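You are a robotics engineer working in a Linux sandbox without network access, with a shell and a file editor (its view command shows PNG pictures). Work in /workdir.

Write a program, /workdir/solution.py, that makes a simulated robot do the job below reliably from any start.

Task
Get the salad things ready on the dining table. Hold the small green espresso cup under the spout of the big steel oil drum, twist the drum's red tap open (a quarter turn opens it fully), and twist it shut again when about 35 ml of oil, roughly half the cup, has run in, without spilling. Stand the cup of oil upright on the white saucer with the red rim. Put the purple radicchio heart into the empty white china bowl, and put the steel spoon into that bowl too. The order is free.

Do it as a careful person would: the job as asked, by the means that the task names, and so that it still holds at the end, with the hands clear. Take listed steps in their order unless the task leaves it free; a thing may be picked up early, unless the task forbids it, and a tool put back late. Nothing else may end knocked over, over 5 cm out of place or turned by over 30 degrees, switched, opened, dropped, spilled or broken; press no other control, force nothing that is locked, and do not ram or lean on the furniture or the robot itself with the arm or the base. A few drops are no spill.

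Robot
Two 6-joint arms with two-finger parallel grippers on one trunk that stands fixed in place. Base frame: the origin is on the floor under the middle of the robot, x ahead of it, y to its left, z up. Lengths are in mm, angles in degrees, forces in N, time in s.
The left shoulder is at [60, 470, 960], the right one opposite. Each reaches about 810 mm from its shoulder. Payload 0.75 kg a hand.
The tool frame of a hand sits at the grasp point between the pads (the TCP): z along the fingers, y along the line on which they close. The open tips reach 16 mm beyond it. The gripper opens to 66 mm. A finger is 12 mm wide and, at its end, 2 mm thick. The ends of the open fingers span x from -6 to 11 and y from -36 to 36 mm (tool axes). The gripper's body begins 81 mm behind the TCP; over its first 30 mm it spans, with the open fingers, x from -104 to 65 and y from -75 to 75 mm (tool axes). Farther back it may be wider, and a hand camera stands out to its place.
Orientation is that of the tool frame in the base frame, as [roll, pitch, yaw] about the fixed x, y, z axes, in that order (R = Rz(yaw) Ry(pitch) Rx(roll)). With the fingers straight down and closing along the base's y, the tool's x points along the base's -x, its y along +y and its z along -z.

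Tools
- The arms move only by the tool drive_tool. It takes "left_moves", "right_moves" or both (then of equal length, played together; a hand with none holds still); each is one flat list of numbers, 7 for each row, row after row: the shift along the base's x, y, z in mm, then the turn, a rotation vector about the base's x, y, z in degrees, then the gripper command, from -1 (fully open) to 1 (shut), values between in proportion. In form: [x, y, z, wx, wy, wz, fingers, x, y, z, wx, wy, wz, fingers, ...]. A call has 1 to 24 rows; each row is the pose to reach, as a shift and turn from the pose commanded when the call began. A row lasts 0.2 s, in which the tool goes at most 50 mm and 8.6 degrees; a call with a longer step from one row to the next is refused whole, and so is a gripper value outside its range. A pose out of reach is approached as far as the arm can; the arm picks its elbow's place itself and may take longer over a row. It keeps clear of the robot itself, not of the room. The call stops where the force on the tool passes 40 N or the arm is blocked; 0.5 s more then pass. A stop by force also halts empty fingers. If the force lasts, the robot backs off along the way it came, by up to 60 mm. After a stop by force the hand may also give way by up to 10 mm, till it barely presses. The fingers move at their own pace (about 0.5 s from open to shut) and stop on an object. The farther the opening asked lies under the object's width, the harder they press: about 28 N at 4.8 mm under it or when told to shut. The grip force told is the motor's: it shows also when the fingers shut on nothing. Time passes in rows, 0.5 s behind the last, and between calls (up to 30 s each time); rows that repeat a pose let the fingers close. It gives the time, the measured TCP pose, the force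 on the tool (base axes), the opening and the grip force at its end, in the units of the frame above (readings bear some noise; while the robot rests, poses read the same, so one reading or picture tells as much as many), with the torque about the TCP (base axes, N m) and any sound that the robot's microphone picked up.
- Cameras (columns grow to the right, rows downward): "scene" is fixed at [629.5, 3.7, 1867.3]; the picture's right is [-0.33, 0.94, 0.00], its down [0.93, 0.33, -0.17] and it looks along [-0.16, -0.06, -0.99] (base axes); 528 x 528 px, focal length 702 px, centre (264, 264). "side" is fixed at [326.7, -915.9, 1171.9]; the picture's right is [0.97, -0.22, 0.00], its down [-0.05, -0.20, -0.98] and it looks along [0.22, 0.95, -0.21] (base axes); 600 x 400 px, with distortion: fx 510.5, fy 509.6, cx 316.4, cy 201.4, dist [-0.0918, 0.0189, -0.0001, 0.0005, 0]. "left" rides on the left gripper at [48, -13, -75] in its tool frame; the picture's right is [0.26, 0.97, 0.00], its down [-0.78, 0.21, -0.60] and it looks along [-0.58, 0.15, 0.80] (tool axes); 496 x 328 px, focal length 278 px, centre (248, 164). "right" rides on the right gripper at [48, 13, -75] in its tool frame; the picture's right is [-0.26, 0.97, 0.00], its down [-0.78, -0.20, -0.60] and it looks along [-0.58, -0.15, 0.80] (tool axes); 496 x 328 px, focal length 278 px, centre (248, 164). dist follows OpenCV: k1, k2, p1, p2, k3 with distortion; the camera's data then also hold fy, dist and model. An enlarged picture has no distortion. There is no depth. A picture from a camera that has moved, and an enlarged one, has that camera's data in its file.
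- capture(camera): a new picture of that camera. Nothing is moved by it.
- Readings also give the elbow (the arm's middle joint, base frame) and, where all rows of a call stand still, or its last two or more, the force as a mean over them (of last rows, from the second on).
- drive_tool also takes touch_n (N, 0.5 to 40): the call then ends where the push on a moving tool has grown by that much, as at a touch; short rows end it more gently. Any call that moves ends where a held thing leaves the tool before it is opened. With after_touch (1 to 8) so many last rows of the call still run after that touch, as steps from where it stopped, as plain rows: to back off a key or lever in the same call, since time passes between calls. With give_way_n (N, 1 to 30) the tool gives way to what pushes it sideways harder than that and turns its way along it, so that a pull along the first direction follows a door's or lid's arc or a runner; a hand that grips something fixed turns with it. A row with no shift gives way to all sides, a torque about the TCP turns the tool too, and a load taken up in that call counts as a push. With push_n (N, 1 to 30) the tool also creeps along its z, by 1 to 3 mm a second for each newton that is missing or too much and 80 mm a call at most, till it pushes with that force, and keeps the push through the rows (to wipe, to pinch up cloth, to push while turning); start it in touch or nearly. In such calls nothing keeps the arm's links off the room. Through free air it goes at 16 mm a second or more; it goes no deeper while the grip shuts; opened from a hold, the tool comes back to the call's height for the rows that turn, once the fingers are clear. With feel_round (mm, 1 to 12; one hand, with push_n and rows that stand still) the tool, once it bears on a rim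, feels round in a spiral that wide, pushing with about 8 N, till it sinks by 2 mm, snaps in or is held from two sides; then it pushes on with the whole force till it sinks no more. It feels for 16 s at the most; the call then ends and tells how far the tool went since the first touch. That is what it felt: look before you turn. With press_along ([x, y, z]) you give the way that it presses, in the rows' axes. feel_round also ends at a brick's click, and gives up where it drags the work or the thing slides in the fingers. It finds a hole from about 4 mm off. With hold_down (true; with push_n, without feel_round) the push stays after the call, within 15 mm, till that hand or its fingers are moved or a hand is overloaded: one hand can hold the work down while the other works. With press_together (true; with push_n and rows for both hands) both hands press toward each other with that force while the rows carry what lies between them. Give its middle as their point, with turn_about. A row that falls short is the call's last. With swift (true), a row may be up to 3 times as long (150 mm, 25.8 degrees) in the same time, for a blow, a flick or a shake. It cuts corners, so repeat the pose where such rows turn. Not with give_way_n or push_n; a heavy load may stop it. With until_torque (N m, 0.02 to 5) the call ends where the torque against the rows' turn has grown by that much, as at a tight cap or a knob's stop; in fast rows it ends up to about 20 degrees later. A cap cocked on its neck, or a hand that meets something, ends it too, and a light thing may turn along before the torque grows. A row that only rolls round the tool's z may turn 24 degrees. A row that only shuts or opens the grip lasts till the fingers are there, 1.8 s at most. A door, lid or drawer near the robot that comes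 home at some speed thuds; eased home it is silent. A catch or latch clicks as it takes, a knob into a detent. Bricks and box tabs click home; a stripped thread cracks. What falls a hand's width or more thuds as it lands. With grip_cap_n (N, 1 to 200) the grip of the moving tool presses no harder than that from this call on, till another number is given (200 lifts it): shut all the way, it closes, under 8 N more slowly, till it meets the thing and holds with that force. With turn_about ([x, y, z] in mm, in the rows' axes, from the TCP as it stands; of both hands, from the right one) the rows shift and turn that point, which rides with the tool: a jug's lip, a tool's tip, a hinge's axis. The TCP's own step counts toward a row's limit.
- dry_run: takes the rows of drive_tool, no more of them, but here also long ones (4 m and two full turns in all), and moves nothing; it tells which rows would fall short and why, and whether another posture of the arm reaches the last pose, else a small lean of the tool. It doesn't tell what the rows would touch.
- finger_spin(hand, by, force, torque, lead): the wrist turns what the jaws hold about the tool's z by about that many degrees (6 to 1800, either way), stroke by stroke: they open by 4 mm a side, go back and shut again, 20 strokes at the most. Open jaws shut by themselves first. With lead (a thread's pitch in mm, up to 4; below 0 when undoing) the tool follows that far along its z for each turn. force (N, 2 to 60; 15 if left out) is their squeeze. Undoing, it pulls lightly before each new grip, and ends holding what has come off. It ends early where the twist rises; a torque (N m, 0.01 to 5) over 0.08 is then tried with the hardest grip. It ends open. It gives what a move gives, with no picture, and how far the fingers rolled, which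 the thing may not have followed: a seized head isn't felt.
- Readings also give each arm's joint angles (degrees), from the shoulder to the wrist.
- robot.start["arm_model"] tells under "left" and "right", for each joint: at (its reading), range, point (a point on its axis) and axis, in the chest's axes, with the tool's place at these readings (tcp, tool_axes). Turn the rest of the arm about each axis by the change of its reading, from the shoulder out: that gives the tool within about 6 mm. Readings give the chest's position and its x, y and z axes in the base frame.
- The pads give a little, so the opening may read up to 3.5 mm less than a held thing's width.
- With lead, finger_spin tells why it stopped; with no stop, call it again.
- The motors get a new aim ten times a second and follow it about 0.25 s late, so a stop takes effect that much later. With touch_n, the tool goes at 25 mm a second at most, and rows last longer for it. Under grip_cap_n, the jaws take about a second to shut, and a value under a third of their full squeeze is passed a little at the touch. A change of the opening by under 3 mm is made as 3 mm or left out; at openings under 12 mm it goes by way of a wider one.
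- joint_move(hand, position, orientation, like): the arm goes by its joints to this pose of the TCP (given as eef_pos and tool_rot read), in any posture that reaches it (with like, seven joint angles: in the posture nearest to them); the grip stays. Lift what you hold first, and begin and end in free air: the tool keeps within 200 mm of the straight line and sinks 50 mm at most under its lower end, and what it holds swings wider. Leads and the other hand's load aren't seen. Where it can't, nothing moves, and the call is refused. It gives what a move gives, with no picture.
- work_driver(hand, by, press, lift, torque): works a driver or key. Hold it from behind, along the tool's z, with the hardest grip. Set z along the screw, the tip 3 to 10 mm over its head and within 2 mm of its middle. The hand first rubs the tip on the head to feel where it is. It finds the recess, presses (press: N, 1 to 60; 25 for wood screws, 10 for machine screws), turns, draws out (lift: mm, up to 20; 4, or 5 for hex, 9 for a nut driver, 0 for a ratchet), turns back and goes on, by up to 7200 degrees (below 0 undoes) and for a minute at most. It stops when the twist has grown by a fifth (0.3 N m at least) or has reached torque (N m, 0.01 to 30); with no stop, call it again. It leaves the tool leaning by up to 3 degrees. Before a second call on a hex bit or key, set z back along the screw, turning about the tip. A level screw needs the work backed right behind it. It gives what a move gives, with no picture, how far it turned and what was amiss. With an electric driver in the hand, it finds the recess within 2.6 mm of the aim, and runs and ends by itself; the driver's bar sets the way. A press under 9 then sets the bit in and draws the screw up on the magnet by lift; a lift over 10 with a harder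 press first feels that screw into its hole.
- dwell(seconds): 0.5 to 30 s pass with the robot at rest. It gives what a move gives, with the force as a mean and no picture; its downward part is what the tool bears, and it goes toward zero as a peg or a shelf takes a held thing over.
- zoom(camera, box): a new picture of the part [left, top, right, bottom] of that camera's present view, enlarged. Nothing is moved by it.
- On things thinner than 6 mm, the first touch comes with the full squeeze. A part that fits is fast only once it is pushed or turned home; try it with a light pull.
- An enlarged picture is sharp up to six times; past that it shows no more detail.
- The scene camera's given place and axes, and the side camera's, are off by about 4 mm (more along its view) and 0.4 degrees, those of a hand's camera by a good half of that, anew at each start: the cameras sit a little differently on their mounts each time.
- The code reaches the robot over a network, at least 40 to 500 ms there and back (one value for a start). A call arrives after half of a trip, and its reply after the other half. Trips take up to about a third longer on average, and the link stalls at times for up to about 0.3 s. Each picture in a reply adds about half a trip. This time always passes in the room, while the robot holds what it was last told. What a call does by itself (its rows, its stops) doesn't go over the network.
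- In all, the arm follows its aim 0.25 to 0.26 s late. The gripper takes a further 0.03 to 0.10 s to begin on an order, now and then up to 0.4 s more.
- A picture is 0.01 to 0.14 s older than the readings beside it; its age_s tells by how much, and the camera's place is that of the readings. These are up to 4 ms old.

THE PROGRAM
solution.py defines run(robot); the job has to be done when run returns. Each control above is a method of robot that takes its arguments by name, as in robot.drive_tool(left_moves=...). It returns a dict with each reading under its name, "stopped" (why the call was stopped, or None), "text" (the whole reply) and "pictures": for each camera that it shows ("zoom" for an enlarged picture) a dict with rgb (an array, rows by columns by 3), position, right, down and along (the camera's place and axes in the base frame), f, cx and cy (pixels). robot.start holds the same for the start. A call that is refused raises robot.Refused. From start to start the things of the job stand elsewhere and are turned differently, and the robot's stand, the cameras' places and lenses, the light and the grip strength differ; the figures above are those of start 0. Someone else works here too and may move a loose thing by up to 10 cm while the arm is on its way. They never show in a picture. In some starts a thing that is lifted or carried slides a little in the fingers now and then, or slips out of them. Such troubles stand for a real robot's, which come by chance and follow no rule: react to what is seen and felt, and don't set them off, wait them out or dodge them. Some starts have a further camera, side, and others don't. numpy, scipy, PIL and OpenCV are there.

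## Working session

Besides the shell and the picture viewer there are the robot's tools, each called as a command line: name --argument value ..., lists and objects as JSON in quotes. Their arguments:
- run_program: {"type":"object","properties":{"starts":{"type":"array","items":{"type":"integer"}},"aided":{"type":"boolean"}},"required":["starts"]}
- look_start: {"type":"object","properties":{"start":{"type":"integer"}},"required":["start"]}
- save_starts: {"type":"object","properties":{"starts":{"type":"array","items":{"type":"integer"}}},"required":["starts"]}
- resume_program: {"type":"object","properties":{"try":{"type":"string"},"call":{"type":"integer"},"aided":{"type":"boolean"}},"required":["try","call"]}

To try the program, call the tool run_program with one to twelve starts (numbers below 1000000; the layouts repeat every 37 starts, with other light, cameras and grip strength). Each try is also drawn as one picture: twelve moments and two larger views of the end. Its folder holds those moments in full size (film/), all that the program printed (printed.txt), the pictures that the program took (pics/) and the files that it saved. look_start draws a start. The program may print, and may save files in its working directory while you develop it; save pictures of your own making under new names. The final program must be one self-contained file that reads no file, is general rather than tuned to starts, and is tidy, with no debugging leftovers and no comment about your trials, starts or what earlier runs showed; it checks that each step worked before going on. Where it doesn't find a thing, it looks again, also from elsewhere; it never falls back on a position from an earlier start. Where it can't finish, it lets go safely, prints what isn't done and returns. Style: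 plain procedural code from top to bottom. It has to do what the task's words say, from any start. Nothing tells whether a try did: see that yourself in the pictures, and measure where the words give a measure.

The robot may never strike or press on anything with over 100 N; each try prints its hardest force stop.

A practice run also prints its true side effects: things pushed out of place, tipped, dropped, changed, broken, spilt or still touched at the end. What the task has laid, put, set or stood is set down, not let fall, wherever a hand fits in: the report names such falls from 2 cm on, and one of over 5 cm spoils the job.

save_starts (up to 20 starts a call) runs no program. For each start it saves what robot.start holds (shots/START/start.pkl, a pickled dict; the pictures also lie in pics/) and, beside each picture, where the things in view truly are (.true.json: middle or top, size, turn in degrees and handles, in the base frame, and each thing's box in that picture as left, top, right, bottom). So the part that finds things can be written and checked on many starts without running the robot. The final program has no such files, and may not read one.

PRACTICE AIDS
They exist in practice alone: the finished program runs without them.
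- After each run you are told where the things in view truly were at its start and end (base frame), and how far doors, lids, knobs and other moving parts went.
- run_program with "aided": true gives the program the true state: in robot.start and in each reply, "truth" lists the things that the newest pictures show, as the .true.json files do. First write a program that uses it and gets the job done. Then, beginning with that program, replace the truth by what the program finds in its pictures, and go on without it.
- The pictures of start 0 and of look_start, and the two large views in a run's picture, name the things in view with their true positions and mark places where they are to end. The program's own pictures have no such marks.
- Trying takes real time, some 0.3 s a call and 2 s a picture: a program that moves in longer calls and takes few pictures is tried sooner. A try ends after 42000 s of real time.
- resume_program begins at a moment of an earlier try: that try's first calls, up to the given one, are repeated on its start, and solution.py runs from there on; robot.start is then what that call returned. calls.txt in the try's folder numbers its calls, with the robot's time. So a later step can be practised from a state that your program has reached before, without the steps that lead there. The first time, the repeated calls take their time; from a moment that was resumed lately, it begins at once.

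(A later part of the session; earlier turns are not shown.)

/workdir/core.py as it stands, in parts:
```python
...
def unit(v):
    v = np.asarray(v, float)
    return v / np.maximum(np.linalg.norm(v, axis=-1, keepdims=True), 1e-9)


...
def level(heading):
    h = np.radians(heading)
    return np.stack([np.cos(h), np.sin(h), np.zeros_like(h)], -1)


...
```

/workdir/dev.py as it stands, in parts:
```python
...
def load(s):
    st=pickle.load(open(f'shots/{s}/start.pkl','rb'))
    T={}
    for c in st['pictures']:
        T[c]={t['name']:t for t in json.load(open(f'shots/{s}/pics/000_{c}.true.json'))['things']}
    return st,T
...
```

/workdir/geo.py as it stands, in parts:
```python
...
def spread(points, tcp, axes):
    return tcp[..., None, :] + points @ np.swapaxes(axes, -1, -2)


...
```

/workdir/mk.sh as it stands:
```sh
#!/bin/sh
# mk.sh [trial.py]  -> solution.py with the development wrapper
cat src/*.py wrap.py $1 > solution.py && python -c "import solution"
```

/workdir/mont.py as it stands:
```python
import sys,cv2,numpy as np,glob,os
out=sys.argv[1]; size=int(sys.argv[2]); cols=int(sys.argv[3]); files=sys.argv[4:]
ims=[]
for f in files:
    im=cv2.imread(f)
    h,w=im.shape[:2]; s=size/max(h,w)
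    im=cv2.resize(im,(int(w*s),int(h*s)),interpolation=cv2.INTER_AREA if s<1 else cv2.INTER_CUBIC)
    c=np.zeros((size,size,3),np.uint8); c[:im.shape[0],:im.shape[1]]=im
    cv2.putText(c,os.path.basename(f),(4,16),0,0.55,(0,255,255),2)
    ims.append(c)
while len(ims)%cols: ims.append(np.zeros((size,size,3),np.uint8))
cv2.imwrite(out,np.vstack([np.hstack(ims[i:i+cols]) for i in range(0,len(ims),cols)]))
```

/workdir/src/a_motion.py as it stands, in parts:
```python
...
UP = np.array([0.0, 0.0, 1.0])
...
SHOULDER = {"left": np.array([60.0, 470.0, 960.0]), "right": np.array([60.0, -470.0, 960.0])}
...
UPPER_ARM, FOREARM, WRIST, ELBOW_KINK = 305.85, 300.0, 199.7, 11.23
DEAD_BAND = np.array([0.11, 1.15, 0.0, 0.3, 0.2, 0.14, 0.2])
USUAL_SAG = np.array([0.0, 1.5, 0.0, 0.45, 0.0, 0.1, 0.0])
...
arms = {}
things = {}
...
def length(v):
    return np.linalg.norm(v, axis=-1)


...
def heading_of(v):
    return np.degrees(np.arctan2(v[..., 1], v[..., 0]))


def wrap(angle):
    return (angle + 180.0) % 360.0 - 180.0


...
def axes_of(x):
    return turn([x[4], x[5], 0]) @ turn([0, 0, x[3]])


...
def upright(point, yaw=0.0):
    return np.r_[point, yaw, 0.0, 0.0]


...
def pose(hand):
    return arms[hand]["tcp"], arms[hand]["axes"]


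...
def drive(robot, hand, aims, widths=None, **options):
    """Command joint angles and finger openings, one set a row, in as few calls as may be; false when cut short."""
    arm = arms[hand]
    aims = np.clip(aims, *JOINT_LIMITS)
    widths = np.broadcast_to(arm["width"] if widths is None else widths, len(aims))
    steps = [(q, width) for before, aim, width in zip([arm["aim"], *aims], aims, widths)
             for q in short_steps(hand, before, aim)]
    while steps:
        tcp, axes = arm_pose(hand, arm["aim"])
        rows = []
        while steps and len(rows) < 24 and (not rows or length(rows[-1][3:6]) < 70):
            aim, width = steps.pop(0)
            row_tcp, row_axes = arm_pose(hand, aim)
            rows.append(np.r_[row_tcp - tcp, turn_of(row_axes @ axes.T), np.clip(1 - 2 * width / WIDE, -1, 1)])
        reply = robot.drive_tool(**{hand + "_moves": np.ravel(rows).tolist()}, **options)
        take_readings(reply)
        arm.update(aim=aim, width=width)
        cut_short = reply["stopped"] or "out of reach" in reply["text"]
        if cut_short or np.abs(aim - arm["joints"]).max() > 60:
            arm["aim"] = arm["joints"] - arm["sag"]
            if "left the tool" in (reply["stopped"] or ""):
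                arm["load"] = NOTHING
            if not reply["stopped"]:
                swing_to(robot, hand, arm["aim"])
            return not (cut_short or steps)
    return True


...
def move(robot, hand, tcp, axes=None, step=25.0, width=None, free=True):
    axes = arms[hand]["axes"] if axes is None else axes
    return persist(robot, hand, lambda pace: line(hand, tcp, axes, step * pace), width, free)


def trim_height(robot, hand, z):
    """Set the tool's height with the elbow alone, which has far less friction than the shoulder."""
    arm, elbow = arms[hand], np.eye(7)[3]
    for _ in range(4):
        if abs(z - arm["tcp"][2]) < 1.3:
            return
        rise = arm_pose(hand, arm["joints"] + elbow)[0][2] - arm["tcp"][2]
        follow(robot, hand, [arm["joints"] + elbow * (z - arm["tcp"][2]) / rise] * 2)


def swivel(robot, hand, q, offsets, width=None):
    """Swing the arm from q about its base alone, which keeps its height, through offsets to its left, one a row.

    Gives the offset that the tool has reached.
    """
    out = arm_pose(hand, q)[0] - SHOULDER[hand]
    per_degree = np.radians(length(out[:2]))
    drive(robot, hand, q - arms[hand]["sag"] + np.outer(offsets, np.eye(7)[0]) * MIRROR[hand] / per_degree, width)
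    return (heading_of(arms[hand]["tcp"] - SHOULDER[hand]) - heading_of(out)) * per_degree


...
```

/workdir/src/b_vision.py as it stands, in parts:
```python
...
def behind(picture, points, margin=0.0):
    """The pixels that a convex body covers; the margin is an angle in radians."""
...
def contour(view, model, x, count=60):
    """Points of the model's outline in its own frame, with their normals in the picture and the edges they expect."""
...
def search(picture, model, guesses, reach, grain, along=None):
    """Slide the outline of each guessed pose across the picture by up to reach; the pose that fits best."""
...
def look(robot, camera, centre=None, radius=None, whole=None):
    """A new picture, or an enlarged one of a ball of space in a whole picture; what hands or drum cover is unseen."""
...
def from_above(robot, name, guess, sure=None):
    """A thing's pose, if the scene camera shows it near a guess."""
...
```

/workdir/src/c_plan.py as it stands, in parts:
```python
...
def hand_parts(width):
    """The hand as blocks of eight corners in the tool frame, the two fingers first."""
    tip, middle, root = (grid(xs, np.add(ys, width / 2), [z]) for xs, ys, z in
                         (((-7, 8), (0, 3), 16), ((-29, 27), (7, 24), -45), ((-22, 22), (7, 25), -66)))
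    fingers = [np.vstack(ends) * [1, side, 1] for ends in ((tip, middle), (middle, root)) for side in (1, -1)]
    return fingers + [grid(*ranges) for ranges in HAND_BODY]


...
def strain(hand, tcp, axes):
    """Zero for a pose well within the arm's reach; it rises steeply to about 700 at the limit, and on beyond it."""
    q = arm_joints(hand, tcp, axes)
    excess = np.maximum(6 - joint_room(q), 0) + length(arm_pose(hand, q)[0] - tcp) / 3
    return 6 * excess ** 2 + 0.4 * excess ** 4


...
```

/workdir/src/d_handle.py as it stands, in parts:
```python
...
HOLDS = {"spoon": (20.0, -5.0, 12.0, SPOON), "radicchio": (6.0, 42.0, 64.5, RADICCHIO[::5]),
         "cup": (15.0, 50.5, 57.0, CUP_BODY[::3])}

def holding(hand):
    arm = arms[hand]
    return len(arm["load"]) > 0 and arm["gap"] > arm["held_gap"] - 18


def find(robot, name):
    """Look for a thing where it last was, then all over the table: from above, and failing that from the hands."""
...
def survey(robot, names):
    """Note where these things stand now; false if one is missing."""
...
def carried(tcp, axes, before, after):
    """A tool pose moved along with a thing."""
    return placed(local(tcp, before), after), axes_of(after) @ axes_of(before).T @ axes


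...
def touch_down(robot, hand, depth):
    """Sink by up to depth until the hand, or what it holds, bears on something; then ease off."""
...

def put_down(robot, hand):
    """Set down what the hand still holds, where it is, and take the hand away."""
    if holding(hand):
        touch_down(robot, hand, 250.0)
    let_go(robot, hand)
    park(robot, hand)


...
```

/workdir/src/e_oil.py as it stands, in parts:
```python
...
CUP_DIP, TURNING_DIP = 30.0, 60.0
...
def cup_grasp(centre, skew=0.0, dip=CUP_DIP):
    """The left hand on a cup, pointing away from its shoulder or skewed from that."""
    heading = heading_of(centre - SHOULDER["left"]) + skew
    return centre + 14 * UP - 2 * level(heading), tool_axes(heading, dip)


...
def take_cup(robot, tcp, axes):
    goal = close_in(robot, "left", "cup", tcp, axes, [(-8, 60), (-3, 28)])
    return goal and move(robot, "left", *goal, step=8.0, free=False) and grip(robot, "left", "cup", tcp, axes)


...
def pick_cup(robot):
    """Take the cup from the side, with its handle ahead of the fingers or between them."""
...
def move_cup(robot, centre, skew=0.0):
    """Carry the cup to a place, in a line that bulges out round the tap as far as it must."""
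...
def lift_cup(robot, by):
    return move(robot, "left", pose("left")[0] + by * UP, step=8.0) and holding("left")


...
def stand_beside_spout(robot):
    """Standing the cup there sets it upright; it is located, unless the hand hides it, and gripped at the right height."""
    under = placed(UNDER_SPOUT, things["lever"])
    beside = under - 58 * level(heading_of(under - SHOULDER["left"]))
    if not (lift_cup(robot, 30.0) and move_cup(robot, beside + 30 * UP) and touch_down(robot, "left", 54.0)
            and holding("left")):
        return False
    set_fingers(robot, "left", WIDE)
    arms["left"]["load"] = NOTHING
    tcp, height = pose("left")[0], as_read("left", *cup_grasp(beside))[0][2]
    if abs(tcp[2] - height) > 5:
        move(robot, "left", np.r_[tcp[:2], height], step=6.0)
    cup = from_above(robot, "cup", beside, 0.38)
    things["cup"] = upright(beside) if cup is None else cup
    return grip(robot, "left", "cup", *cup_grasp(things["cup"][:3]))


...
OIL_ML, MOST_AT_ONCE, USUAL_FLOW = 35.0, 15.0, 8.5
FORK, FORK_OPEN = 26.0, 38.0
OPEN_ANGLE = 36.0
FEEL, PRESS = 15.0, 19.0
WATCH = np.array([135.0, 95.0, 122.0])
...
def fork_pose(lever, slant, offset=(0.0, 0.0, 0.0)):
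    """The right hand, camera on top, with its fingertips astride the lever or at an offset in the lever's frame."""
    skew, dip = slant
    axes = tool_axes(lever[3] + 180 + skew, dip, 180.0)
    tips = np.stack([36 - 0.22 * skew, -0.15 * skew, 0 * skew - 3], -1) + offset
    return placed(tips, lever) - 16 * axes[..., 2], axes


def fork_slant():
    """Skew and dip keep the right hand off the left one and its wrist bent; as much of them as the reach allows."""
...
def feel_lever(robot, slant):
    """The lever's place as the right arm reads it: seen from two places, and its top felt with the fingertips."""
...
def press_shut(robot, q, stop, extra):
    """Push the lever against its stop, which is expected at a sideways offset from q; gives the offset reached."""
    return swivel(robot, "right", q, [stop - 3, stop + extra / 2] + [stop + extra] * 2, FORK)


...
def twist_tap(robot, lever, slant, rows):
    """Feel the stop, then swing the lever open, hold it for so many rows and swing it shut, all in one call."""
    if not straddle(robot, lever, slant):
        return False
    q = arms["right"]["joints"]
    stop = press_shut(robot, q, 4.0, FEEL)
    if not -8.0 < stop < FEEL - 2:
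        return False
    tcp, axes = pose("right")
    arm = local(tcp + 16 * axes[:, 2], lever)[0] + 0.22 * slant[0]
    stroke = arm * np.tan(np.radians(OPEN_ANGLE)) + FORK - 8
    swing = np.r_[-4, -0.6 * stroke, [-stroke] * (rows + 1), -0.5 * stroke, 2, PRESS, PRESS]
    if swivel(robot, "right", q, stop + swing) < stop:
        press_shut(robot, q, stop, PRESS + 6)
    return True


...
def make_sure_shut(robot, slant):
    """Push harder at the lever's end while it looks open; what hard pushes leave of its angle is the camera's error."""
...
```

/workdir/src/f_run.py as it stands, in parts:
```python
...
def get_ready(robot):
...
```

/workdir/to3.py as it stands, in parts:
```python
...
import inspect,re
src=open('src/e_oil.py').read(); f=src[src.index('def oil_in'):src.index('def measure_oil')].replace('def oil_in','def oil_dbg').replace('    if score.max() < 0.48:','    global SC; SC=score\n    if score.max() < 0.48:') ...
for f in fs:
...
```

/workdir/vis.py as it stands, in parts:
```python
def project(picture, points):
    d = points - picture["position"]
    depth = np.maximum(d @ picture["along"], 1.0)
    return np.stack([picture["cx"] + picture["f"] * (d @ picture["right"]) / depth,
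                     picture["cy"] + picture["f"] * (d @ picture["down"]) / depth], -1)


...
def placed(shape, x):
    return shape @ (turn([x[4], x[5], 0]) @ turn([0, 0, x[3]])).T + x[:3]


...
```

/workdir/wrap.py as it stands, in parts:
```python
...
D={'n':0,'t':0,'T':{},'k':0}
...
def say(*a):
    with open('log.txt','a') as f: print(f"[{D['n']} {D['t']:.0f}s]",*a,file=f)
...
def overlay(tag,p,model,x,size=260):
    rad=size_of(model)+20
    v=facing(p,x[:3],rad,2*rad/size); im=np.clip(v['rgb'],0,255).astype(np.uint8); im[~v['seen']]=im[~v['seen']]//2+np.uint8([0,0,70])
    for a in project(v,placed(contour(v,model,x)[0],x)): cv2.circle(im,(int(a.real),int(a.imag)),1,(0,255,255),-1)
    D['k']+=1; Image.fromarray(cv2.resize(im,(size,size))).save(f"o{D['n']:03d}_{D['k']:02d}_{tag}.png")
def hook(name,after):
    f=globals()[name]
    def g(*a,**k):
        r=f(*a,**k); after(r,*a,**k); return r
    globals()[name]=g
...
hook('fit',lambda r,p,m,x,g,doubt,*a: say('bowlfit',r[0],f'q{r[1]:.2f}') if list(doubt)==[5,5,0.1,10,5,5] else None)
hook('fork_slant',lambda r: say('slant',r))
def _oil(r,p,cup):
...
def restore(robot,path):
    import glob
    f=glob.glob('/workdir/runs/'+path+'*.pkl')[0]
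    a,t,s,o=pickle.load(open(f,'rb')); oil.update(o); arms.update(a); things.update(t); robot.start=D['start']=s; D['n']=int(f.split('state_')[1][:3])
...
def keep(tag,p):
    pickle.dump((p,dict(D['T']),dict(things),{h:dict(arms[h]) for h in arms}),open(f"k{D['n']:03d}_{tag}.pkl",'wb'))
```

```bash
cd /workdir && cp -r src src_052 && python3 - <<'E'
def sub(p,a,b):
    s=open(p).read(); assert s.count(a)==1,(p,a); open(p,'w').write(s.replace(a,b))
sub('src/d_handle.py','"cup": (15.0, 50.5, 57.0,','"cup": (15.0, 48.5, 57.0,')
sub('src/d_handle.py','''def put_down(robot, hand):
    """Set down what the hand still holds, where it is, and take the hand away."""
    if holding(hand):
        touch_down(robot, hand, 250.0)
''','''def tipped_cup(robot):
    """The held cup's pose if it has slid down and tipped toward the hand, whose camera then sees into it."""
    tcp, axes = pose("left")
    picture = look(robot, "left")
    guesses = [np.r_[tcp - 25 * UP + ahead * axes[:, 2], 0, -tilt * axes[:2, 1]]
               for ahead in (0, -7, 7, -14, 14) for tilt in (0, 20, 30, 40, 50, 60)]
    cup = search(picture, CUP_RIM, guesses, 25.0, 1.2)
    cup, quality = fit(picture, CUP_RIM, cup, cup, [10, 10, 10, 0.1, 15, 15])
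    return cup if quality > 0.6 and length(cup[4:]) > 15 else None


def put_down(robot, hand):
    """Set down what the hand still holds, where it is and the cup upright, and take the hand away."""
    if holding(hand):
        cup = tipped_cup(robot) if hand == "left" else None
        if cup is not None:
            move(robot, hand, *carried(*pose(hand), cup, upright(cup[:3] + 8 * UP)), step=10.0)
        touch_down(robot, hand, 250.0)
''')
sub('src/e_oil.py','''    if not (lift_cup(robot, 30.0) and move_cup(robot, beside + 30 * UP) and touch_down(robot, "left", 54.0)
            and holding("left")):
        return False
''','''    arrived = lift_cup(robot, 30.0) and move_cup(robot, beside + 30 * UP)
    if arrived and tipped_cup(robot) is not None:
        put_down(robot, "left")
        return False
    if not (arrived and touch_down(robot, "left", 54.0) and holding("left")):
        return False
''')
sub('src/e_oil.py','''    tips = np.stack([36 - 0.22 * skew, -0.15 * skew, 0 * skew - 3], -1) + offset
''','''    tips = FORK_TIPS + np.multiply.outer(skew, [0, -0.15, 0]) + offset
''')
sub('src/e_oil.py','''FORK, FORK_OPEN = 26.0, 38.0
''','''FORK, FORK_OPEN = 26.0, 38.0
FORK_TIPS = np.array([36.5, 0.0, -3.0])
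''')
sub('src/e_oil.py','''    """Feel the stop, then swing the lever open, hold it for so many rows and swing it shut, all in one call."""
''','''    """Feel the stop, then swing the lever open, hold it for so many rows and swing it shut, all in one call.

    If the lever's end catches on the finger, the hand at once eases off, sinks a little and swings it shut again.
    """
''')
sub('src/e_oil.py','''    if swivel(robot, "right", q, stop + swing) < stop:
        press_shut(robot, q, stop, PRESS + 6)
''','''    reached = swivel(robot, "right", q, stop + swing)
    for sink in (0.5, 0.9):
        if reached < stop - 5:
            reached = swivel(robot, "right", q + sink * ELBOW, [reached - 8] * 2 + [stop + 2] + [stop + PRESS] * 2)
    if reached < stop:
        press_shut(robot, q, stop, PRESS + 6)
''')
sub('src/a_motion.py','''    arm, elbow = arms[hand], np.eye(7)[3]
''','''    arm = arms[hand]
''')
sub('src/a_motion.py','arm["joints"] + elbow)','arm["joints"] + ELBOW)')
sub('src/a_motion.py','arm["joints"] + elbow *','arm["joints"] + ELBOW *')
sub('src/a_motion.py','np.outer(offsets, np.eye(7)[0])','np.outer(offsets, BASE)')
sub('src/a_motion.py','''DEAD_BAND =''','''BASE, ELBOW = np.eye(7)[[0, 3]]
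DEAD_BAND =''')
sub('wrap.py',"hook('fork_slant'","hook('fit',lambda r,p,m,x,g,doubt,*a: (say('TILTFIT',r[0],f'q{r[1]:.2f}'),overlay('tilt',p,m,r[0]),keep('tilt',p)) if list(doubt)==[10,10,10,0.1,15,15] else None)\nhook('fork_slant'")
E
cat > tr12.py <<'E'

# tipped cup in the hand: grip it steeply at the rim, rotate the hand back, pretend the usual grasp
def trial(robot):
    get_ready(robot); survey(robot,MODELS)
    for tilt,up in ((43,9),(28,6),(50,9)):
        find(robot,'cup'); c=things['cup'][:3].copy()
        off=np.abs(wrap(things['cup'][3]-heading_of(c-SHOULDER['left'])))
        tcp,axes=cup_grasp(c,0.0,CUP_DIP+tilt)
        say('TRIAL',tilt,'handle off',off,'strain',strain('left',tcp,axes))
        if not take_cup(robot,tcp+up*UP,axes): put_down(robot,'left'); continue
        lift_cup(robot,12.0)
        now=upright(c+10*UP); to=np.r_[c+10*UP,0,-tilt*axes[:2,1]]
        move(robot,'left',*carried(*pose('left'),now,to),step=10.0)
        robot.capture(camera='scene'); say('TRIAL tilted',D['T']['espresso cup'])
        r=stand_beside_spout(robot)
        robot.capture(camera='scene'); say('TRIAL after',r,D['T']['espresso cup'])
        if r: put_down(robot,'left')
        if D['T']['espresso cup']['tilt']>10: return
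        if pick_cup(robot) and lift_cup(robot,30.0): move_cup(robot,c+30*UP)
        put_down(robot,'left')
E
./mk.sh tr12.py; awk 'length>125{print FILENAME": "FNR}' src/*.py
```

```text
(no output)
```

run_program --starts '[30,35,33]' --aided true

```text
start 30: the program ran to its end; ended at 181 s after 117 calls; force stops 0; side effects: my cup is still touched; picture: runs/064_start30/film.png
truly, at the start (base frame, mm): espresso cup middle [460.0, 134.0, 816.0], turned 135.0 degrees; saucer middle [395.0, 6.0, 797.0], turned 136.0 degrees; radicchio heart middle [658.0, -35.0, 816.0], turned 135.0 degrees; china bowl middle [700.0, -219.0, 829.0], turned 135.0 degrees; spoon middle [515.0, -52.0, 799.0], turned 37.0 degrees; oil tap middle [592.0, 54.0, 904.0], turned to 0.0 degrees (shut 0.0, open 90.0)
truly, at the end (base frame, mm): espresso cup middle [392.0, 412.0, 1030.0], turned 171.0 degrees; saucer middle [395.0, 6.0, 797.0], turned 136.0 degrees; radicchio heart middle [658.0, -35.0, 816.0], turned 135.0 degrees; china bowl middle [700.0, -219.0, 829.0], turned 135.0 degrees; spoon middle [515.0, -52.0, 799.0], turned 37.0 degrees; oil drum middle [718.0, 181.0, 1032.0], turned -45.0 degrees
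truly, parts that move: oil tap turns from 0 (shut) to 90 (open) degrees: 0 at the start, 0 to 0 on the way, -0 at the end
CRASH "solution.py", line 1484, in g
    r=f(*a,**k); after(r,*a,**k); return r
  File "solution.py", line 1026, in pick_cup
    find(robot, "cup")
    ~~~~^^^^^^^^^^^^^^
  File "solution.py", line 741, in find
    raise Unfinished(f"the {name} was not found")
<run_path>.Unfinished: the cup was not found

start 35: the program ran to its end; ended at 288 s after 157 calls; force stops 0; side effects: none; picture: runs/064_start35/film.png
truly, at the start (base frame, mm): espresso cup middle [458.0, 111.0, 816.0], turned -50.0 degrees; saucer middle [397.0, -30.0, 797.0], turned 133.0 degrees; radicchio heart middle [658.0, -35.0, 816.0], turned 135.0 degrees; china bowl middle [700.0, -219.0, 829.0], turned 135.0 degrees; spoon middle [519.0, -81.0, 799.0], turned -134.0 degrees; oil tap middle [592.0, 54.0, 904.0], turned to 0.0 degrees (shut 0.0, open 90.0)
truly, at the end (base frame, mm): espresso cup middle [462.0, 110.0, 816.0], turned -21.0 degrees; saucer middle [397.0, -30.0, 797.0], turned 133.0 degrees; radicchio heart middle [658.0, -35.0, 816.0], turned 135.0 degrees; china bowl middle [700.0, -219.0, 829.0], turned 135.0 degrees; spoon middle [519.0, -81.0, 799.0], turned -134.0 degrees; oil drum middle [718.0, 181.0, 1032.0], turned -45.0 degrees
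truly, parts that move: oil tap turns from 0 (shut) to 90 (open) degrees: 0 at the start, 0 to 0 on the way, -0 at the end

start 33: the program ran to its end; ended at 189 s after 118 calls; force stops 0; side effects: my cup tipped; my cup is still touched; picture: runs/064_start33/film.png
truly, at the start (base frame, mm): espresso cup middle [460.0, 134.0, 816.0], turned 135.0 degrees; saucer middle [405.0, 11.0, 797.0], turned -175.0 degrees; radicchio heart middle [658.0, -35.0, 816.0], turned 135.0 degrees; china bowl middle [700.0, -219.0, 829.0], turned 135.0 degrees; spoon middle [543.0, -133.0, 799.0], turned 71.0 degrees; oil tap middle [592.0, 54.0, 904.0], turned to 0.0 degrees (shut 0.0, open 90.0)
truly, at the end (base frame, mm): espresso cup middle [389.0, 413.0, 1030.0], turned 171.0 degrees; saucer middle [405.0, 11.0, 797.0], turned -175.0 degrees; radicchio heart middle [658.0, -35.0, 816.0], turned 135.0 degrees; china bowl middle [700.0, -219.0, 829.0], turned 135.0 degrees; spoon middle [543.0, -133.0, 799.0], turned 71.0 degrees; oil drum middle [718.0, 181.0, 1032.0], turned -45.0 degrees
truly, parts that move: oil tap turns from 0 (shut) to 90 (open) degrees: 0 at the start, 0 to 0 on the way, 0 at the end
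CRASH "solution.py", line 1484, in g
    r=f(*a,**k); after(r,*a,**k); return r
  File "solution.py", line 1026, in pick_cup
    find(robot, "cup")
    ~~~~^^^^^^^^^^^^^^
  File "solution.py", line 741, in find
    raise Unfinished(f"the {name} was not found")
<run_path>.Unfinished: the cup was not found
```

```bash
cd /workdir && for d in $(ls -d runs/* | tail -3); do echo $d; grep -E "TRIAL|Trace|STOP|TILT|Error|grip" $d/log.txt | cut -c1-200; done
```

```text
runs/064_start30
[15 4s] TRIAL 43 handle off 178.11587406789408 strain 1.1982271243037021e-26
[23 24s] grip cup True 53.4 bias [-8.   6.2  2.3]
[26 30s] TRIAL tilted {'name': 'espresso cup', 'centre': [456.0, 122.0, 817.0], 'size': [77.0, 55.0, 52.0], 'yaw': 133.0, 'tilt': 38, 'foot_top_z': [772.0, 862.0]}
[29 36s] TILTFIT [551.  104.2 836.6  -0.  -21.2 -39. ] q0.65
[30 36s] TILTFIT [550.4 104.5 836.4  -0.  -20.8 -38.6] q0.63
[42 60s] TRIAL after False {'name': 'espresso cup', 'centre': [555.0, 103.0, 816.0], 'size': [77.0, 55.0, 52.0], 'yaw': 143.0, 'tilt': 1, 'foot_top_z': [789.0, 843.0]}
[53 75s] grip cup True 52.3 bias [ 1.9 13.1  0.5]
[56 81s] TILTFIT [491.  136.  811.3  -0.   -1.4 -20.4] q0.35
[70 105s] TRIAL 28 handle off 179.08732154515747 strain 8.751096975251757e-27
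[78 118s] grip cup True 53.1 bias [-4.7  9.5  3.1]
[81 123s] TRIAL tilted {'name': 'espresso cup', 'centre': [463.0, 127.0, 821.0], 'size': [77.0, 55.0, 52.0], 'yaw': 135.0, 'tilt': 28, 'foot_top_z': [779.0, 862.0]}
[84 129s] TILTFIT [532.9 108.2 848.6   0.  -13.2 -15.3] q0.30
[93 146s] grip cup False 5.9 bias [-4.7  9.5  3.1]
[94 146s] TRIAL after False {'name': 'espresso cup', 'centre': [574.0, 85.0, 817.0], 'size': [77.0, 55.0, 52.0], 'yaw': 143.0, 'tilt': 0, 'foot_top_z': [790.0, 843.0]}
[117 181s] Traceback (most recent call last):
runs/064_start33
[15 4s] TRIAL 43 handle off 172.8050709463904 strain 2.059873595713106e-26
[23 25s] grip cup True 53.3 bias [5.9 9.3 1.8]
[26 31s] TRIAL tilted {'name': 'espresso cup', 'centre': [452.0, 123.0, 818.0], 'size': [77.0, 55.0, 52.0], 'yaw': 132.0, 'tilt': 43, 'foot_top_z': [772.0, 864.0]}
[29 37s] TILTFIT [570.6 103.3 841.7   0.  -24.4 -35.1] q0.87
[30 37s] TILTFIT [570.6 103.2 841.7   0.  -24.5 -35.1] q0.87
[44 65s] TRIAL after False {'name': 'espresso cup', 'centre': [567.0, 106.0, 817.0], 'size': [77.0, 55.0, 52.0], 'yaw': 147.0, 'tilt': 0, 'foot_top_z': [790.0, 843.0]}
[55 81s] grip cup True 51.6 bias [13.9 24.6 -3. ]
[58 87s] TILTFIT [484.6 130.7 819.4  -0.  -30.8 -20. ] q0.32
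[71 110s] TRIAL 28 handle off 172.05098321082755 strain 1.1309109937248424e-26
[79 124s] grip cup True 53.3 bias [ 8.3 10.3  2. ]
[82 129s] TRIAL tilted {'name': 'espresso cup', 'centre': [461.0, 130.0, 821.0], 'size': [77.0, 55.0, 52.0], 'yaw': 132.0, 'tilt': 28, 'foot_top_z': [780.0, 863.0]}
[85 135s] TILTFIT [563.2 117.2 841.2   0.  -13.5 -24.9] q0.54
[94 153s] grip cup False 5.8 bias [ 8.3 10.3  2. ]
[95 153s] TRIAL after False {'name': 'espresso cup', 'centre': [577.0, 80.0, 817.0], 'size': [77.0, 55.0, 52.0], 'yaw': 142.0, 'tilt': 1, 'foot_top_z': [790.0, 844.0]}
[118 189s] Traceback (most recent call last):
runs/064_start35
[15 4s] TRIAL 43 handle off 10.46082076215373 strain 2.1541161785235095e-27
[23 29s] grip cup True 54.8 bias [-5.9 -4.8  6.2]
[26 35s] TRIAL tilted {'name': 'espresso cup', 'centre': [444.0, 104.0, 840.0], 'size': [77.0, 55.0, 52.0], 'yaw': -54.0, 'tilt': 43, 'foot_top_z': [793.0, 887.0]}
[29 42s] TILTFIT [565.2 106.3 846.3  -0.  -24.1 -35.2] q0.81
[30 42s] TILTFIT [565.7 105.9 846.5  -0.  -24.3 -35.5] q0.82
[43 72s] TRIAL after False {'name': 'espresso cup', 'centre': [574.0, 92.0, 817.0], 'size': [77.0, 55.0, 52.0], 'yaw': -40.0, 'tilt': 0, 'foot_top_z': [790.0, 843.0]}
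[54 89s] grip cup True 54.5 bias [-0.8  1.9 -2.4]
[57 95s] TILTFIT [463.5 122.4 844.2  -0.  -60.8 -40.6] q0.38
[71 122s] TRIAL 28 handle off 13.229484721407061 strain 2.1541161785235095e-27
[79 137s] grip cup True 55.4 bias [-2.5 -2.3  3.7]
[82 142s] TRIAL tilted {'name': 'espresso cup', 'centre': [451.0, 101.0, 836.0], 'size': [77.0, 55.0, 52.0], 'yaw': -57.0, 'tilt': 28, 'foot_top_z': [793.0, 879.0]}
[85 149s] TILTFIT [560.9 111.7 841.5   0.  -15.5 -21.3] q0.72
[86 149s] TILTFIT [561.  111.5 841.6   0.  -15.5 -21.3] q0.71
[99 178s] TRIAL after False {'name': 'espresso cup', 'centre': [570.0, 93.0, 817.0], 'size': [77.0, 55.0, 52.0], 'yaw': -47.0, 'tilt': 1, 'foot_top_z': [790.0, 843.0]}
[110 194s] grip cup True 52.5 bias [-4.5 -5.7  6.3]
[113 200s] TILTFIT [568.6 108.1 831.    0.   -1.2  -2.3] q1.01
[132 237s] grip cup True 54.5 bias [-0.4  4.2 -3.9]
[135 244s] TILTFIT [475.  112.3 825.6   0.  -39.6 -32.3] q0.28
[149 270s] TRIAL 50 handle off 16.839024363683052 strain 7.970229860536982e-26
```

```bash
cd /workdir && cp m1.png real_tilt.png && python3 mont.py m2.png 260 6 runs/064_*/o*_tilt.png; ls runs/056_start36 runs/056_start36/pics runs/057_start36/pics 2>&1 | head -20
```

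```text
ls: cannot access 'runs/056_start36/pics': No such file or directory
ls: cannot access 'runs/057_start36/pics': No such file or directory
runs/056_start36:
calls.txt
film.png
printed.txt
solution.py
```

View /workdir/m2.png

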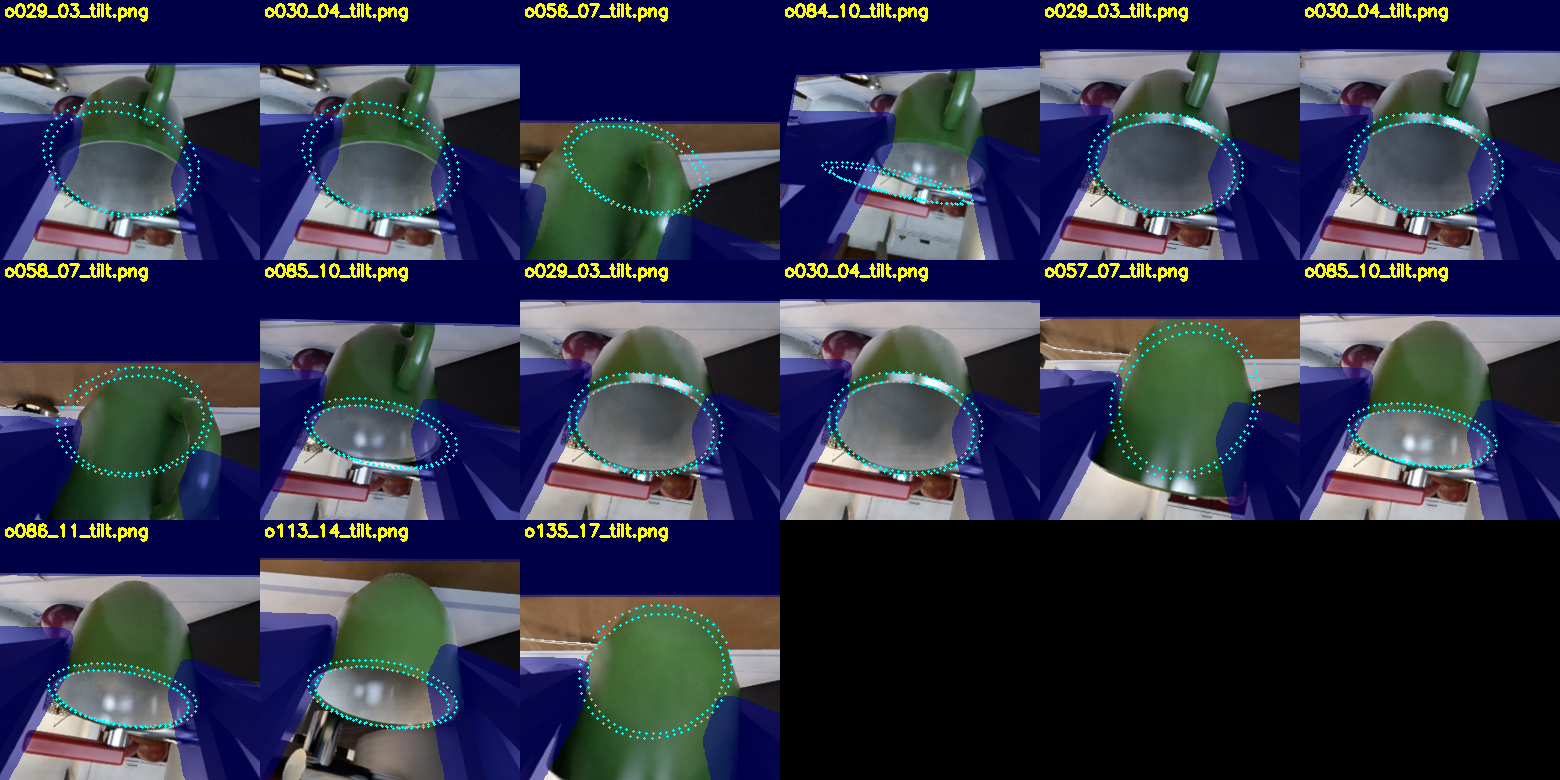

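```bash
cd /workdir && cat > tt1.py <<'E'
import glob,pickle,sys,time
exec(''.join(open(f).read() for f in sorted(glob.glob('src/*.py'))))
np.set_printoptions(precision=1,suppress=True,linewidth=200)
cases=[]
for f in sorted(glob.glob('runs/%s_*/k*_tilt.pkl'%(sys.argv[1] if len(sys.argv)>1 else '*'))):
    p,T,th,A=pickle.load(open(f,'rb')); cases.append((f,p,A['left']))
im=cv2.imread('real_tilt.png')[...,::-1]
for x0,tcp,rot,gap in ((0,[555.2,13.2,846.5],[-171.3,53.7,143.1],50.6),(500,[563.2,90.6,854.4],[-171.7,54.6,151.5],48.8)):
    R=Rotation.from_euler('xyz',rot,degrees=True).as_matrix(); tcp=np.array(tcp)
    p=dict(rgb=cv2.resize(im[500:830,x0:x0+500],(496,328)),position=tcp+R@[48,-13,-75],right=R@unit([.26,.97,0]),down=R@unit([-.78,.21,-.6]),along=R@unit([-.58,.15,.8]),f=278.,cx=248.,cy=164.)
    p['seen']=~np.any([behind(p,spread(part,tcp,R),0.03) for part in hand_parts(gap)[:2]],0)
    cases.append(('real',p,dict(tcp=tcp,axes=R)))
ims=[]
for f,p,A in cases:
    tcp,axes=A['tcp'],A['axes']; out=[]
    for model in (MODELS['cup'],dict(MODELS['cup'],shade='flat green')):
        t0=time.time()
        guesses=[np.r_[tcp-20*UP+ahead*axes[:,2],0,-tilt*axes[:2,1]] for ahead in (0,-7,7,-14,14) for tilt in range(0,61,10)]
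        cup=search(p,model,guesses,25.0,1.2)
        cup,q=fit(p,model,cup,cup,[10,10,10,0.1,15,15])
        out.append(f'q{q:.2f} tilt {length(cup[4:]):.0f} back {-cup[4:]@axes[:2,1]:.0f} at {(cup[:3]-tcp)@axes} {time.time()-t0:.1f}s')
    print(f,*out,sep=' | ')
    v=np.ascontiguousarray(p['rgb']).copy()
    for a in project(p,placed(contour(p,model,cup)[0],cup)): cv2.circle(v,(int(a.real),int(a.imag)),2,(0,255,255),-1)
    ims.append(cv2.resize(v,(310,205))[...,::-1])
while len(ims)%5: ims.append(ims[0]*0)
cv2.imwrite('m2.png',np.vstack([np.hstack(ims[i:i+5]) for i in range(0,len(ims),5)]))
E
python3 tt1.py
```

```text
runs/064_start30/k029_tilt.pkl | q0.84 tilt 38 back 38 at [ 4.1 -1.2 24.8] 0.1s | q0.86 tilt 37 back 37 at [ 4.2 -1.1 24.7] 0.1s
runs/064_start30/k030_tilt.pkl | q0.86 tilt 38 back 38 at [ 3.9 -1.2 25. ] 0.1s | q0.84 tilt 37 back 37 at [ 3.9 -1.3 25. ] 0.1s
runs/064_start30/k056_tilt.pkl | q0.63 tilt 7 back 6 at [10.5 -2.1 -1.2] 0.1s | q0.65 tilt 7 back 7 at [10.9 -2.  -1.6] 0.1s
runs/064_start30/k084_tilt.pkl | q0.90 tilt 28 back 28 at [ 8.1 -0.9 21. ] 0.1s | q0.91 tilt 27 back 27 at [ 8.3 -0.9 20.6] 0.1s
runs/064_start33/k029_tilt.pkl | q0.54 tilt 58 back 58 at [-1.   3.8 23.7] 0.1s | q0.50 tilt 58 back 58 at [-1.8  3.1 25.6] 0.1s
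runs/064_start33/k030_tilt.pkl | q0.78 tilt 50 back 50 at [-2.   3.9 31.5] 0.1s | q0.90 tilt 49 back 48 at [-1.2  3.9 31.7] 0.1s
runs/064_start33/k058_tilt.pkl | q0.78 tilt 7 back 6 at [9.  0.9 4.1] 0.1s | q0.53 tilt 7 back 7 at [9.3 1.  2.2] 0.1s
runs/064_start33/k085_tilt.pkl | q0.92 tilt 30 back 30 at [ 6.4  2.8 24.8] 0.1s | q0.89 tilt 28 back 28 at [ 8.7  1.9 21.7] 0.1s
runs/064_start35/k029_tilt.pkl | q0.89 tilt 47 back 47 at [-2.5  2.5 31. ] 0.1s | q0.90 tilt 47 back 47 at [-2.4  2.8 31. ] 0.1s
runs/064_start35/k030_tilt.pkl | q0.88 tilt 47 back 47 at [-3.   3.  31.6] 0.1s | q0.89 tilt 47 back 47 at [-2.8  3.  31.4] 0.1s
runs/064_start35/k057_tilt.pkl | q0.74 tilt 6 back 6 at [9.9 0.4 3.9] 0.1s | q0.48 tilt 3 back 3 at [10.1 -0.5 -0.3] 0.1s
runs/064_start35/k085_tilt.pkl | q1.02 tilt 28 back 28 at [ 6.7  1.7 21.5] 0.1s | q1.01 tilt 27 back 27 at [ 6.7  1.6 21.6] 0.1s
runs/064_start35/k086_tilt.pkl | q1.03 tilt 28 back 28 at [ 5.9  2.2 22.3] 0.1s | q1.02 tilt 27 back 27 at [ 5.9  1.9 22.1] 0.1s
runs/064_start35/k113_tilt.pkl | q1.01 tilt 1 back -0 at [ 5.6  1.3 15.5] 0.1s | q1.01 tilt 1 back -1 at [ 5.7  1.4 15.2] 0.1s
runs/064_start35/k135_tilt.pkl | q0.73 tilt 9 back 8 at [ 8.1 -0.5  3.7] 0.1s | q0.46 tilt 3 back -3 at [7.8 0.7 9.3] 0.1s
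real | q0.89 tilt 47 back 47 at [13.9  0.6 22.3] 0.1s | q0.88 tilt 47 back 47 at [13.5  0.5 22.7] 0.1s
real | q1.08 tilt 37 back 37 at [27.  -1.8 22.8] 0.1s | q1.03 tilt 38 back 37 at [26.5 -2.4 23.9] 0.1s
```

View /workdir/m2.png

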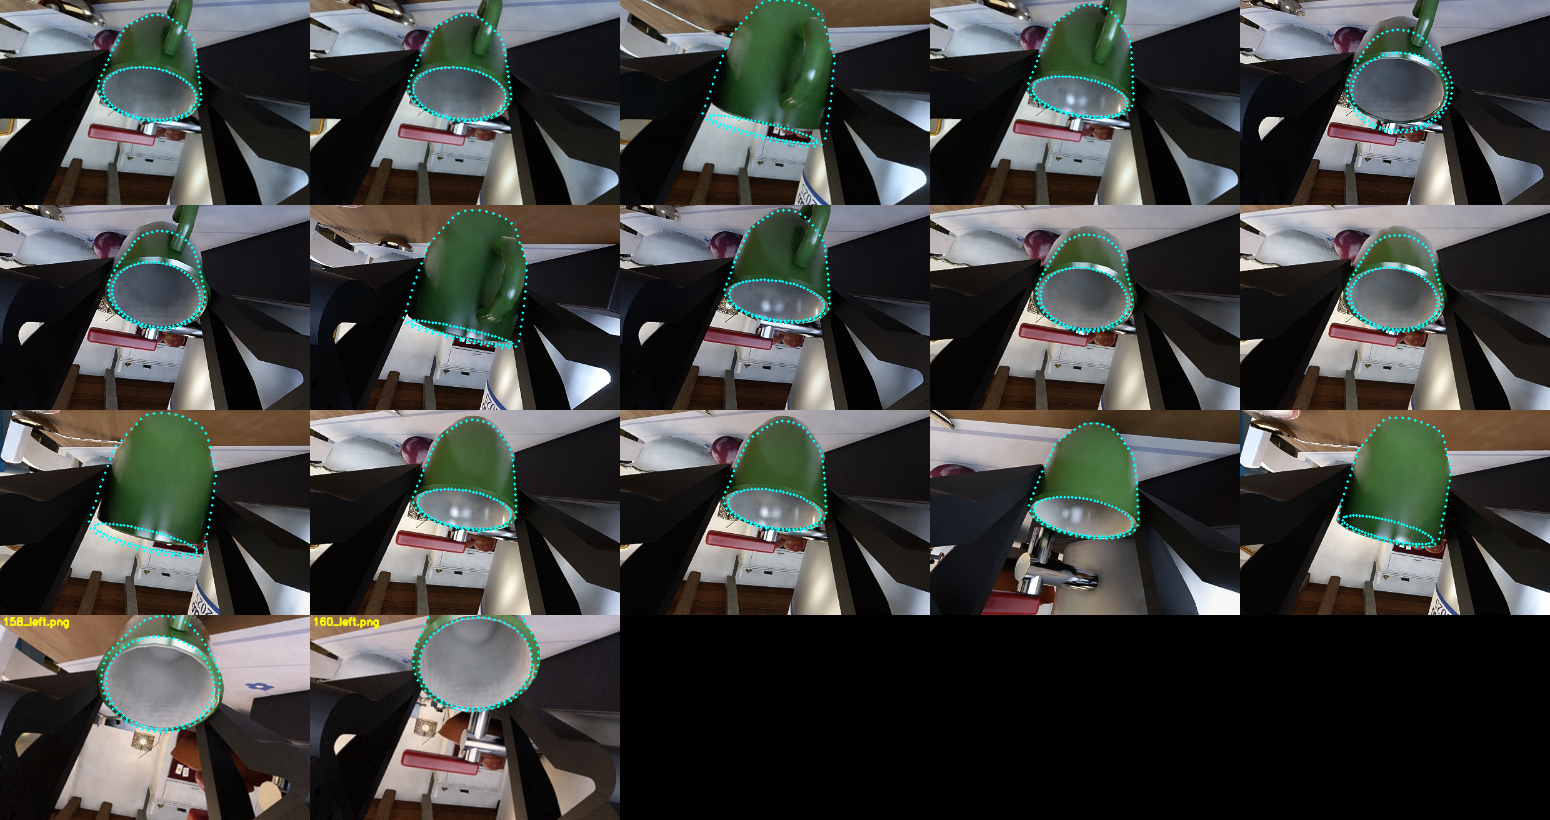

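```bash
cd /workdir && python3 - <<'E'
def sub(p,a,b):
    s=open(p).read(); assert s.count(a)==1,(p,a); open(p,'w').write(s.replace(a,b))
sub('src/d_handle.py','''    """The held cup's pose if it has slid down and tipped toward the hand, whose camera then sees into it."""
''','''    """The held cup's pose if it has slid and tipped so far toward the hand that it might not stand."""
''')
sub('src/d_handle.py','''    guesses = [np.r_[tcp - 25 * UP + ahead * axes[:, 2], 0, -tilt * axes[:2, 1]]
               for ahead in (0, -7, 7, -14, 14) for tilt in (0, 20, 30, 40, 50, 60)]
    cup = search(picture, CUP_RIM, guesses, 25.0, 1.2)
    cup, quality = fit(picture, CUP_RIM, cup, cup, [10, 10, 10, 0.1, 15, 15])
    return cup if quality > 0.6 and length(cup[4:]) > 15 else None
''','''    guesses = [np.r_[tcp - 20 * UP + ahead * axes[:, 2], 0, -tilt * axes[:2, 1]]
               for ahead in range(-14, 22, 7) for tilt in range(-10, 61, 10)]
    cup = search(picture, MODELS["cup"], guesses, 25.0, 1.2)
    cup, quality = fit(picture, MODELS["cup"], cup, cup, [10, 10, 10, 0.1, 15, 15])
    return cup if quality > 0.6 and length(cup[4:]) > 24 else None
''')
sub('tt1.py','for ahead in (0,-7,7,-14,14) for tilt in range(0,61,10)','for ahead in range(-14,22,7) for tilt in range(-10,61,10)')
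sub('tr12.py',"if r: put_down(robot,'left')","put_down(robot,'left')")
E
python3 tt1.py | cut -c1-90; cat > tr13.py <<'E'

import os,glob,re
def pick_state(robot,pattern):
    for f in sorted(glob.glob('/workdir/runs/'+pattern)):
        a=pickle.load(open(f,'rb'))[0]
        if all(length(a[h]['tcp']-robot.start[h+'_eef_pos'])<0.6 for h in a): return f
def trial(robot):
    f=pick_state(robot,'05[015]_*/state_*feel_lever.pkl'); say('STATE',f)
    restore(robot,f[len('/workdir/runs/'):-4])
    line_=[l for l in open(os.path.dirname(f)+'/log.txt') if '] felt [' in l][0]
    lever=np.array([float(x) for x in line_.split('felt [')[1].split(']')[0].split()])
    slant=fork_slant()
    piv=None
    for dx,dz in [(0,z) for z in (3,5,5,6,6,7,4,5)]+[(-5,5),(-5,6),(-6,5),(-7,4),(-7,6),(-8,5),(-8,4),(-9,5),(-6,7),(-8,6),(-9,3),(-7,5)]:
            robot.capture(camera='scene'); t=D['T']['oil tap']
            yaw=heading_of(np.array(t['pivot'][:2])-D['T']['oil drum']['centre'][:2])
            if piv is None: piv,yaw0=np.array(t['pivot'][:2]),yaw
            base=lever.copy(); base[:2]+=np.array(t['pivot'][:2])-piv; base[3]+=wrap(yaw-yaw0)
            lv=base.copy(); lv[:3]+=dx*level(lv[3])+dz*UP
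            ok=twist_tap(robot,lv,slant,2)
            robot.capture(camera='scene'); now=D['T']['oil tap']['now']
            say('TRIAL',f'dx {dx} dz {dz} ok {ok} at {(arms["right"]["tcp"]-fork_pose(base,slant)[0])@axes_of(base)} tap {now} creep {base[:2]-lever[:2]}')
            swivel(robot,'right',arms['right']['joints'],[-4.0]*3,FORK_OPEN)
            move(robot,'right',*fork_pose(lv,slant,(36,6,0)),step=10.0)
            if now>4:
                oil['lever']=base.copy(); things['lever']=from_above(robot,'lever',things['lever']); things['lever'][3]-=now
                try: make_sure_shut(robot,slant)
                except Unfinished: return
E
./mk.sh tr13.py
```

```text
runs/064_start30/k029_tilt.pkl | q0.86 tilt 38 back 38 at [ 4.2 -1.1 24.7] 0.1s | q0.84 ti
runs/064_start30/k030_tilt.pkl | q0.84 tilt 38 back 38 at [ 4.1 -1.2 24.8] 0.1s | q0.84 ti
runs/064_start30/k056_tilt.pkl | q0.65 tilt 7 back 6 at [10.4 -2.  -1. ] 0.1s | q0.65 tilt
runs/064_start30/k084_tilt.pkl | q0.94 tilt 28 back 28 at [ 8.  -0.9 21.2] 0.1s | q0.90 ti
runs/064_start33/k029_tilt.pkl | q0.95 tilt 49 back 49 at [-1.9  2.9 32.7] 0.1s | q0.91 ti
runs/064_start33/k030_tilt.pkl | q0.93 tilt 49 back 49 at [-2.   3.  32.7] 0.1s | q0.91 ti
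runs/064_start33/k058_tilt.pkl | q0.62 tilt 6 back 5 at [9.  0.6 3.4] 0.1s | q0.54 tilt 7 
runs/064_start33/k085_tilt.pkl | q0.67 tilt 24 back 24 at [ 7.4  3.7 21.3] 0.1s | q0.80 ti
runs/064_start35/k029_tilt.pkl | q0.88 tilt 47 back 47 at [-2.4  2.5 31. ] 0.1s | q0.91 ti
runs/064_start35/k030_tilt.pkl | q0.87 tilt 47 back 47 at [-2.8  2.7 31.3] 0.1s | q0.87 ti
runs/064_start35/k057_tilt.pkl | q0.67 tilt 7 back 6 at [ 9.9 -0.4  3.4] 0.1s | q0.69 tilt
runs/064_start35/k085_tilt.pkl | q0.95 tilt 28 back 28 at [ 5.9  2.7 22.5] 0.1s | q1.00 ti
runs/064_start35/k086_tilt.pkl | q0.96 tilt 28 back 28 at [ 5.7  2.6 22.7] 0.1s | q1.01 ti
runs/064_start35/k113_tilt.pkl | q0.57 tilt 12 back -11 at [ 2.2  3.7 33.1] 0.1s | q0.54 t
runs/064_start35/k135_tilt.pkl | q0.71 tilt 14 back 12 at [ 8.4 -0.7  3.2] 0.1s | q0.72 ti
real | q0.89 tilt 48 back 48 at [13.4  0.4 22.8] 0.1s | q0.86 tilt 47 back 47 at [13.7  0.
real | q1.04 tilt 38 back 37 at [26.9 -1.7 22.9] 0.1s | q1.01 tilt 38 back 37 at [26.4 -2.
```

resume_program --try "runs/055_start27" --call 126 --aided true

```text
start 27: the program ran to its end; ended at 473 s after 219 calls; force stops 0; side effects: spilled 22 ml, which were soaked up; my cup is still touched; picture: runs/065_start27/film.png
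truly, at the start (base frame, mm): espresso cup middle [460.0, 205.0, 816.0], turned 135.0 degrees; saucer middle [410.0, 83.0, 797.0], turned -155.0 degrees; radicchio heart middle [658.0, 35.0, 816.0], turned 135.0 degrees; china bowl middle [700.0, -148.0, 829.0], turned 135.0 degrees; spoon middle [507.0, 4.0, 799.0], turned -126.0 degrees; oil tap middle [592.0, 125.0, 904.0], turned to 0.0 degrees (shut 0.0, open 90.0); oil drum middle [718.0, 252.0, 1032.0], turned -45.0 degrees
truly, at the end (base frame, mm): espresso cup middle [598.0, 155.0, 819.0], turned 113.0 degrees; saucer middle [410.0, 83.0, 797.0], turned -155.0 degrees; radicchio heart middle [671.0, -126.0, 834.0], turned 95.0 degrees; china bowl middle [700.0, -150.0, 829.0], turned 134.0 degrees; spoon middle [730.0, -176.0, 844.0], turned 144.0 degrees; oil tap middle [596.0, 128.0, 904.0], turned to 0.0 degrees (shut 0.0, open 90.0); board game box middle [745.0, 281.0, 816.0], turned 136.0 degrees; oil drum middle [721.0, 256.0, 1032.0], turned -44.0 degrees; peach middle [905.0, 40.0, 918.0], turned 40.0 degrees; peach middle [899.0, -38.0, 915.0], turned -85.0 degrees; peach middle [933.0, -6.0, 968.0], turned -130.0 degrees; wooden riser middle [965.0, -4.0, 824.0], turned 135.0 degrees; terracotta bowl middle [965.0, -4.0, 902.0], turned 147.0 degrees; peach middle [964.0, -6.0, 901.0], turned -94.0 degrees; seat cushion middle [693.0, 297.0, 458.0]; oil drum lid middle [745.0, 281.0, 1214.0], turned -44.0 degrees
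truly, parts that move: oil tap turns from 0 (shut) to 90 (open) degrees: 0 at the start, 0 to 25.7 on the way, 0 at the end
```

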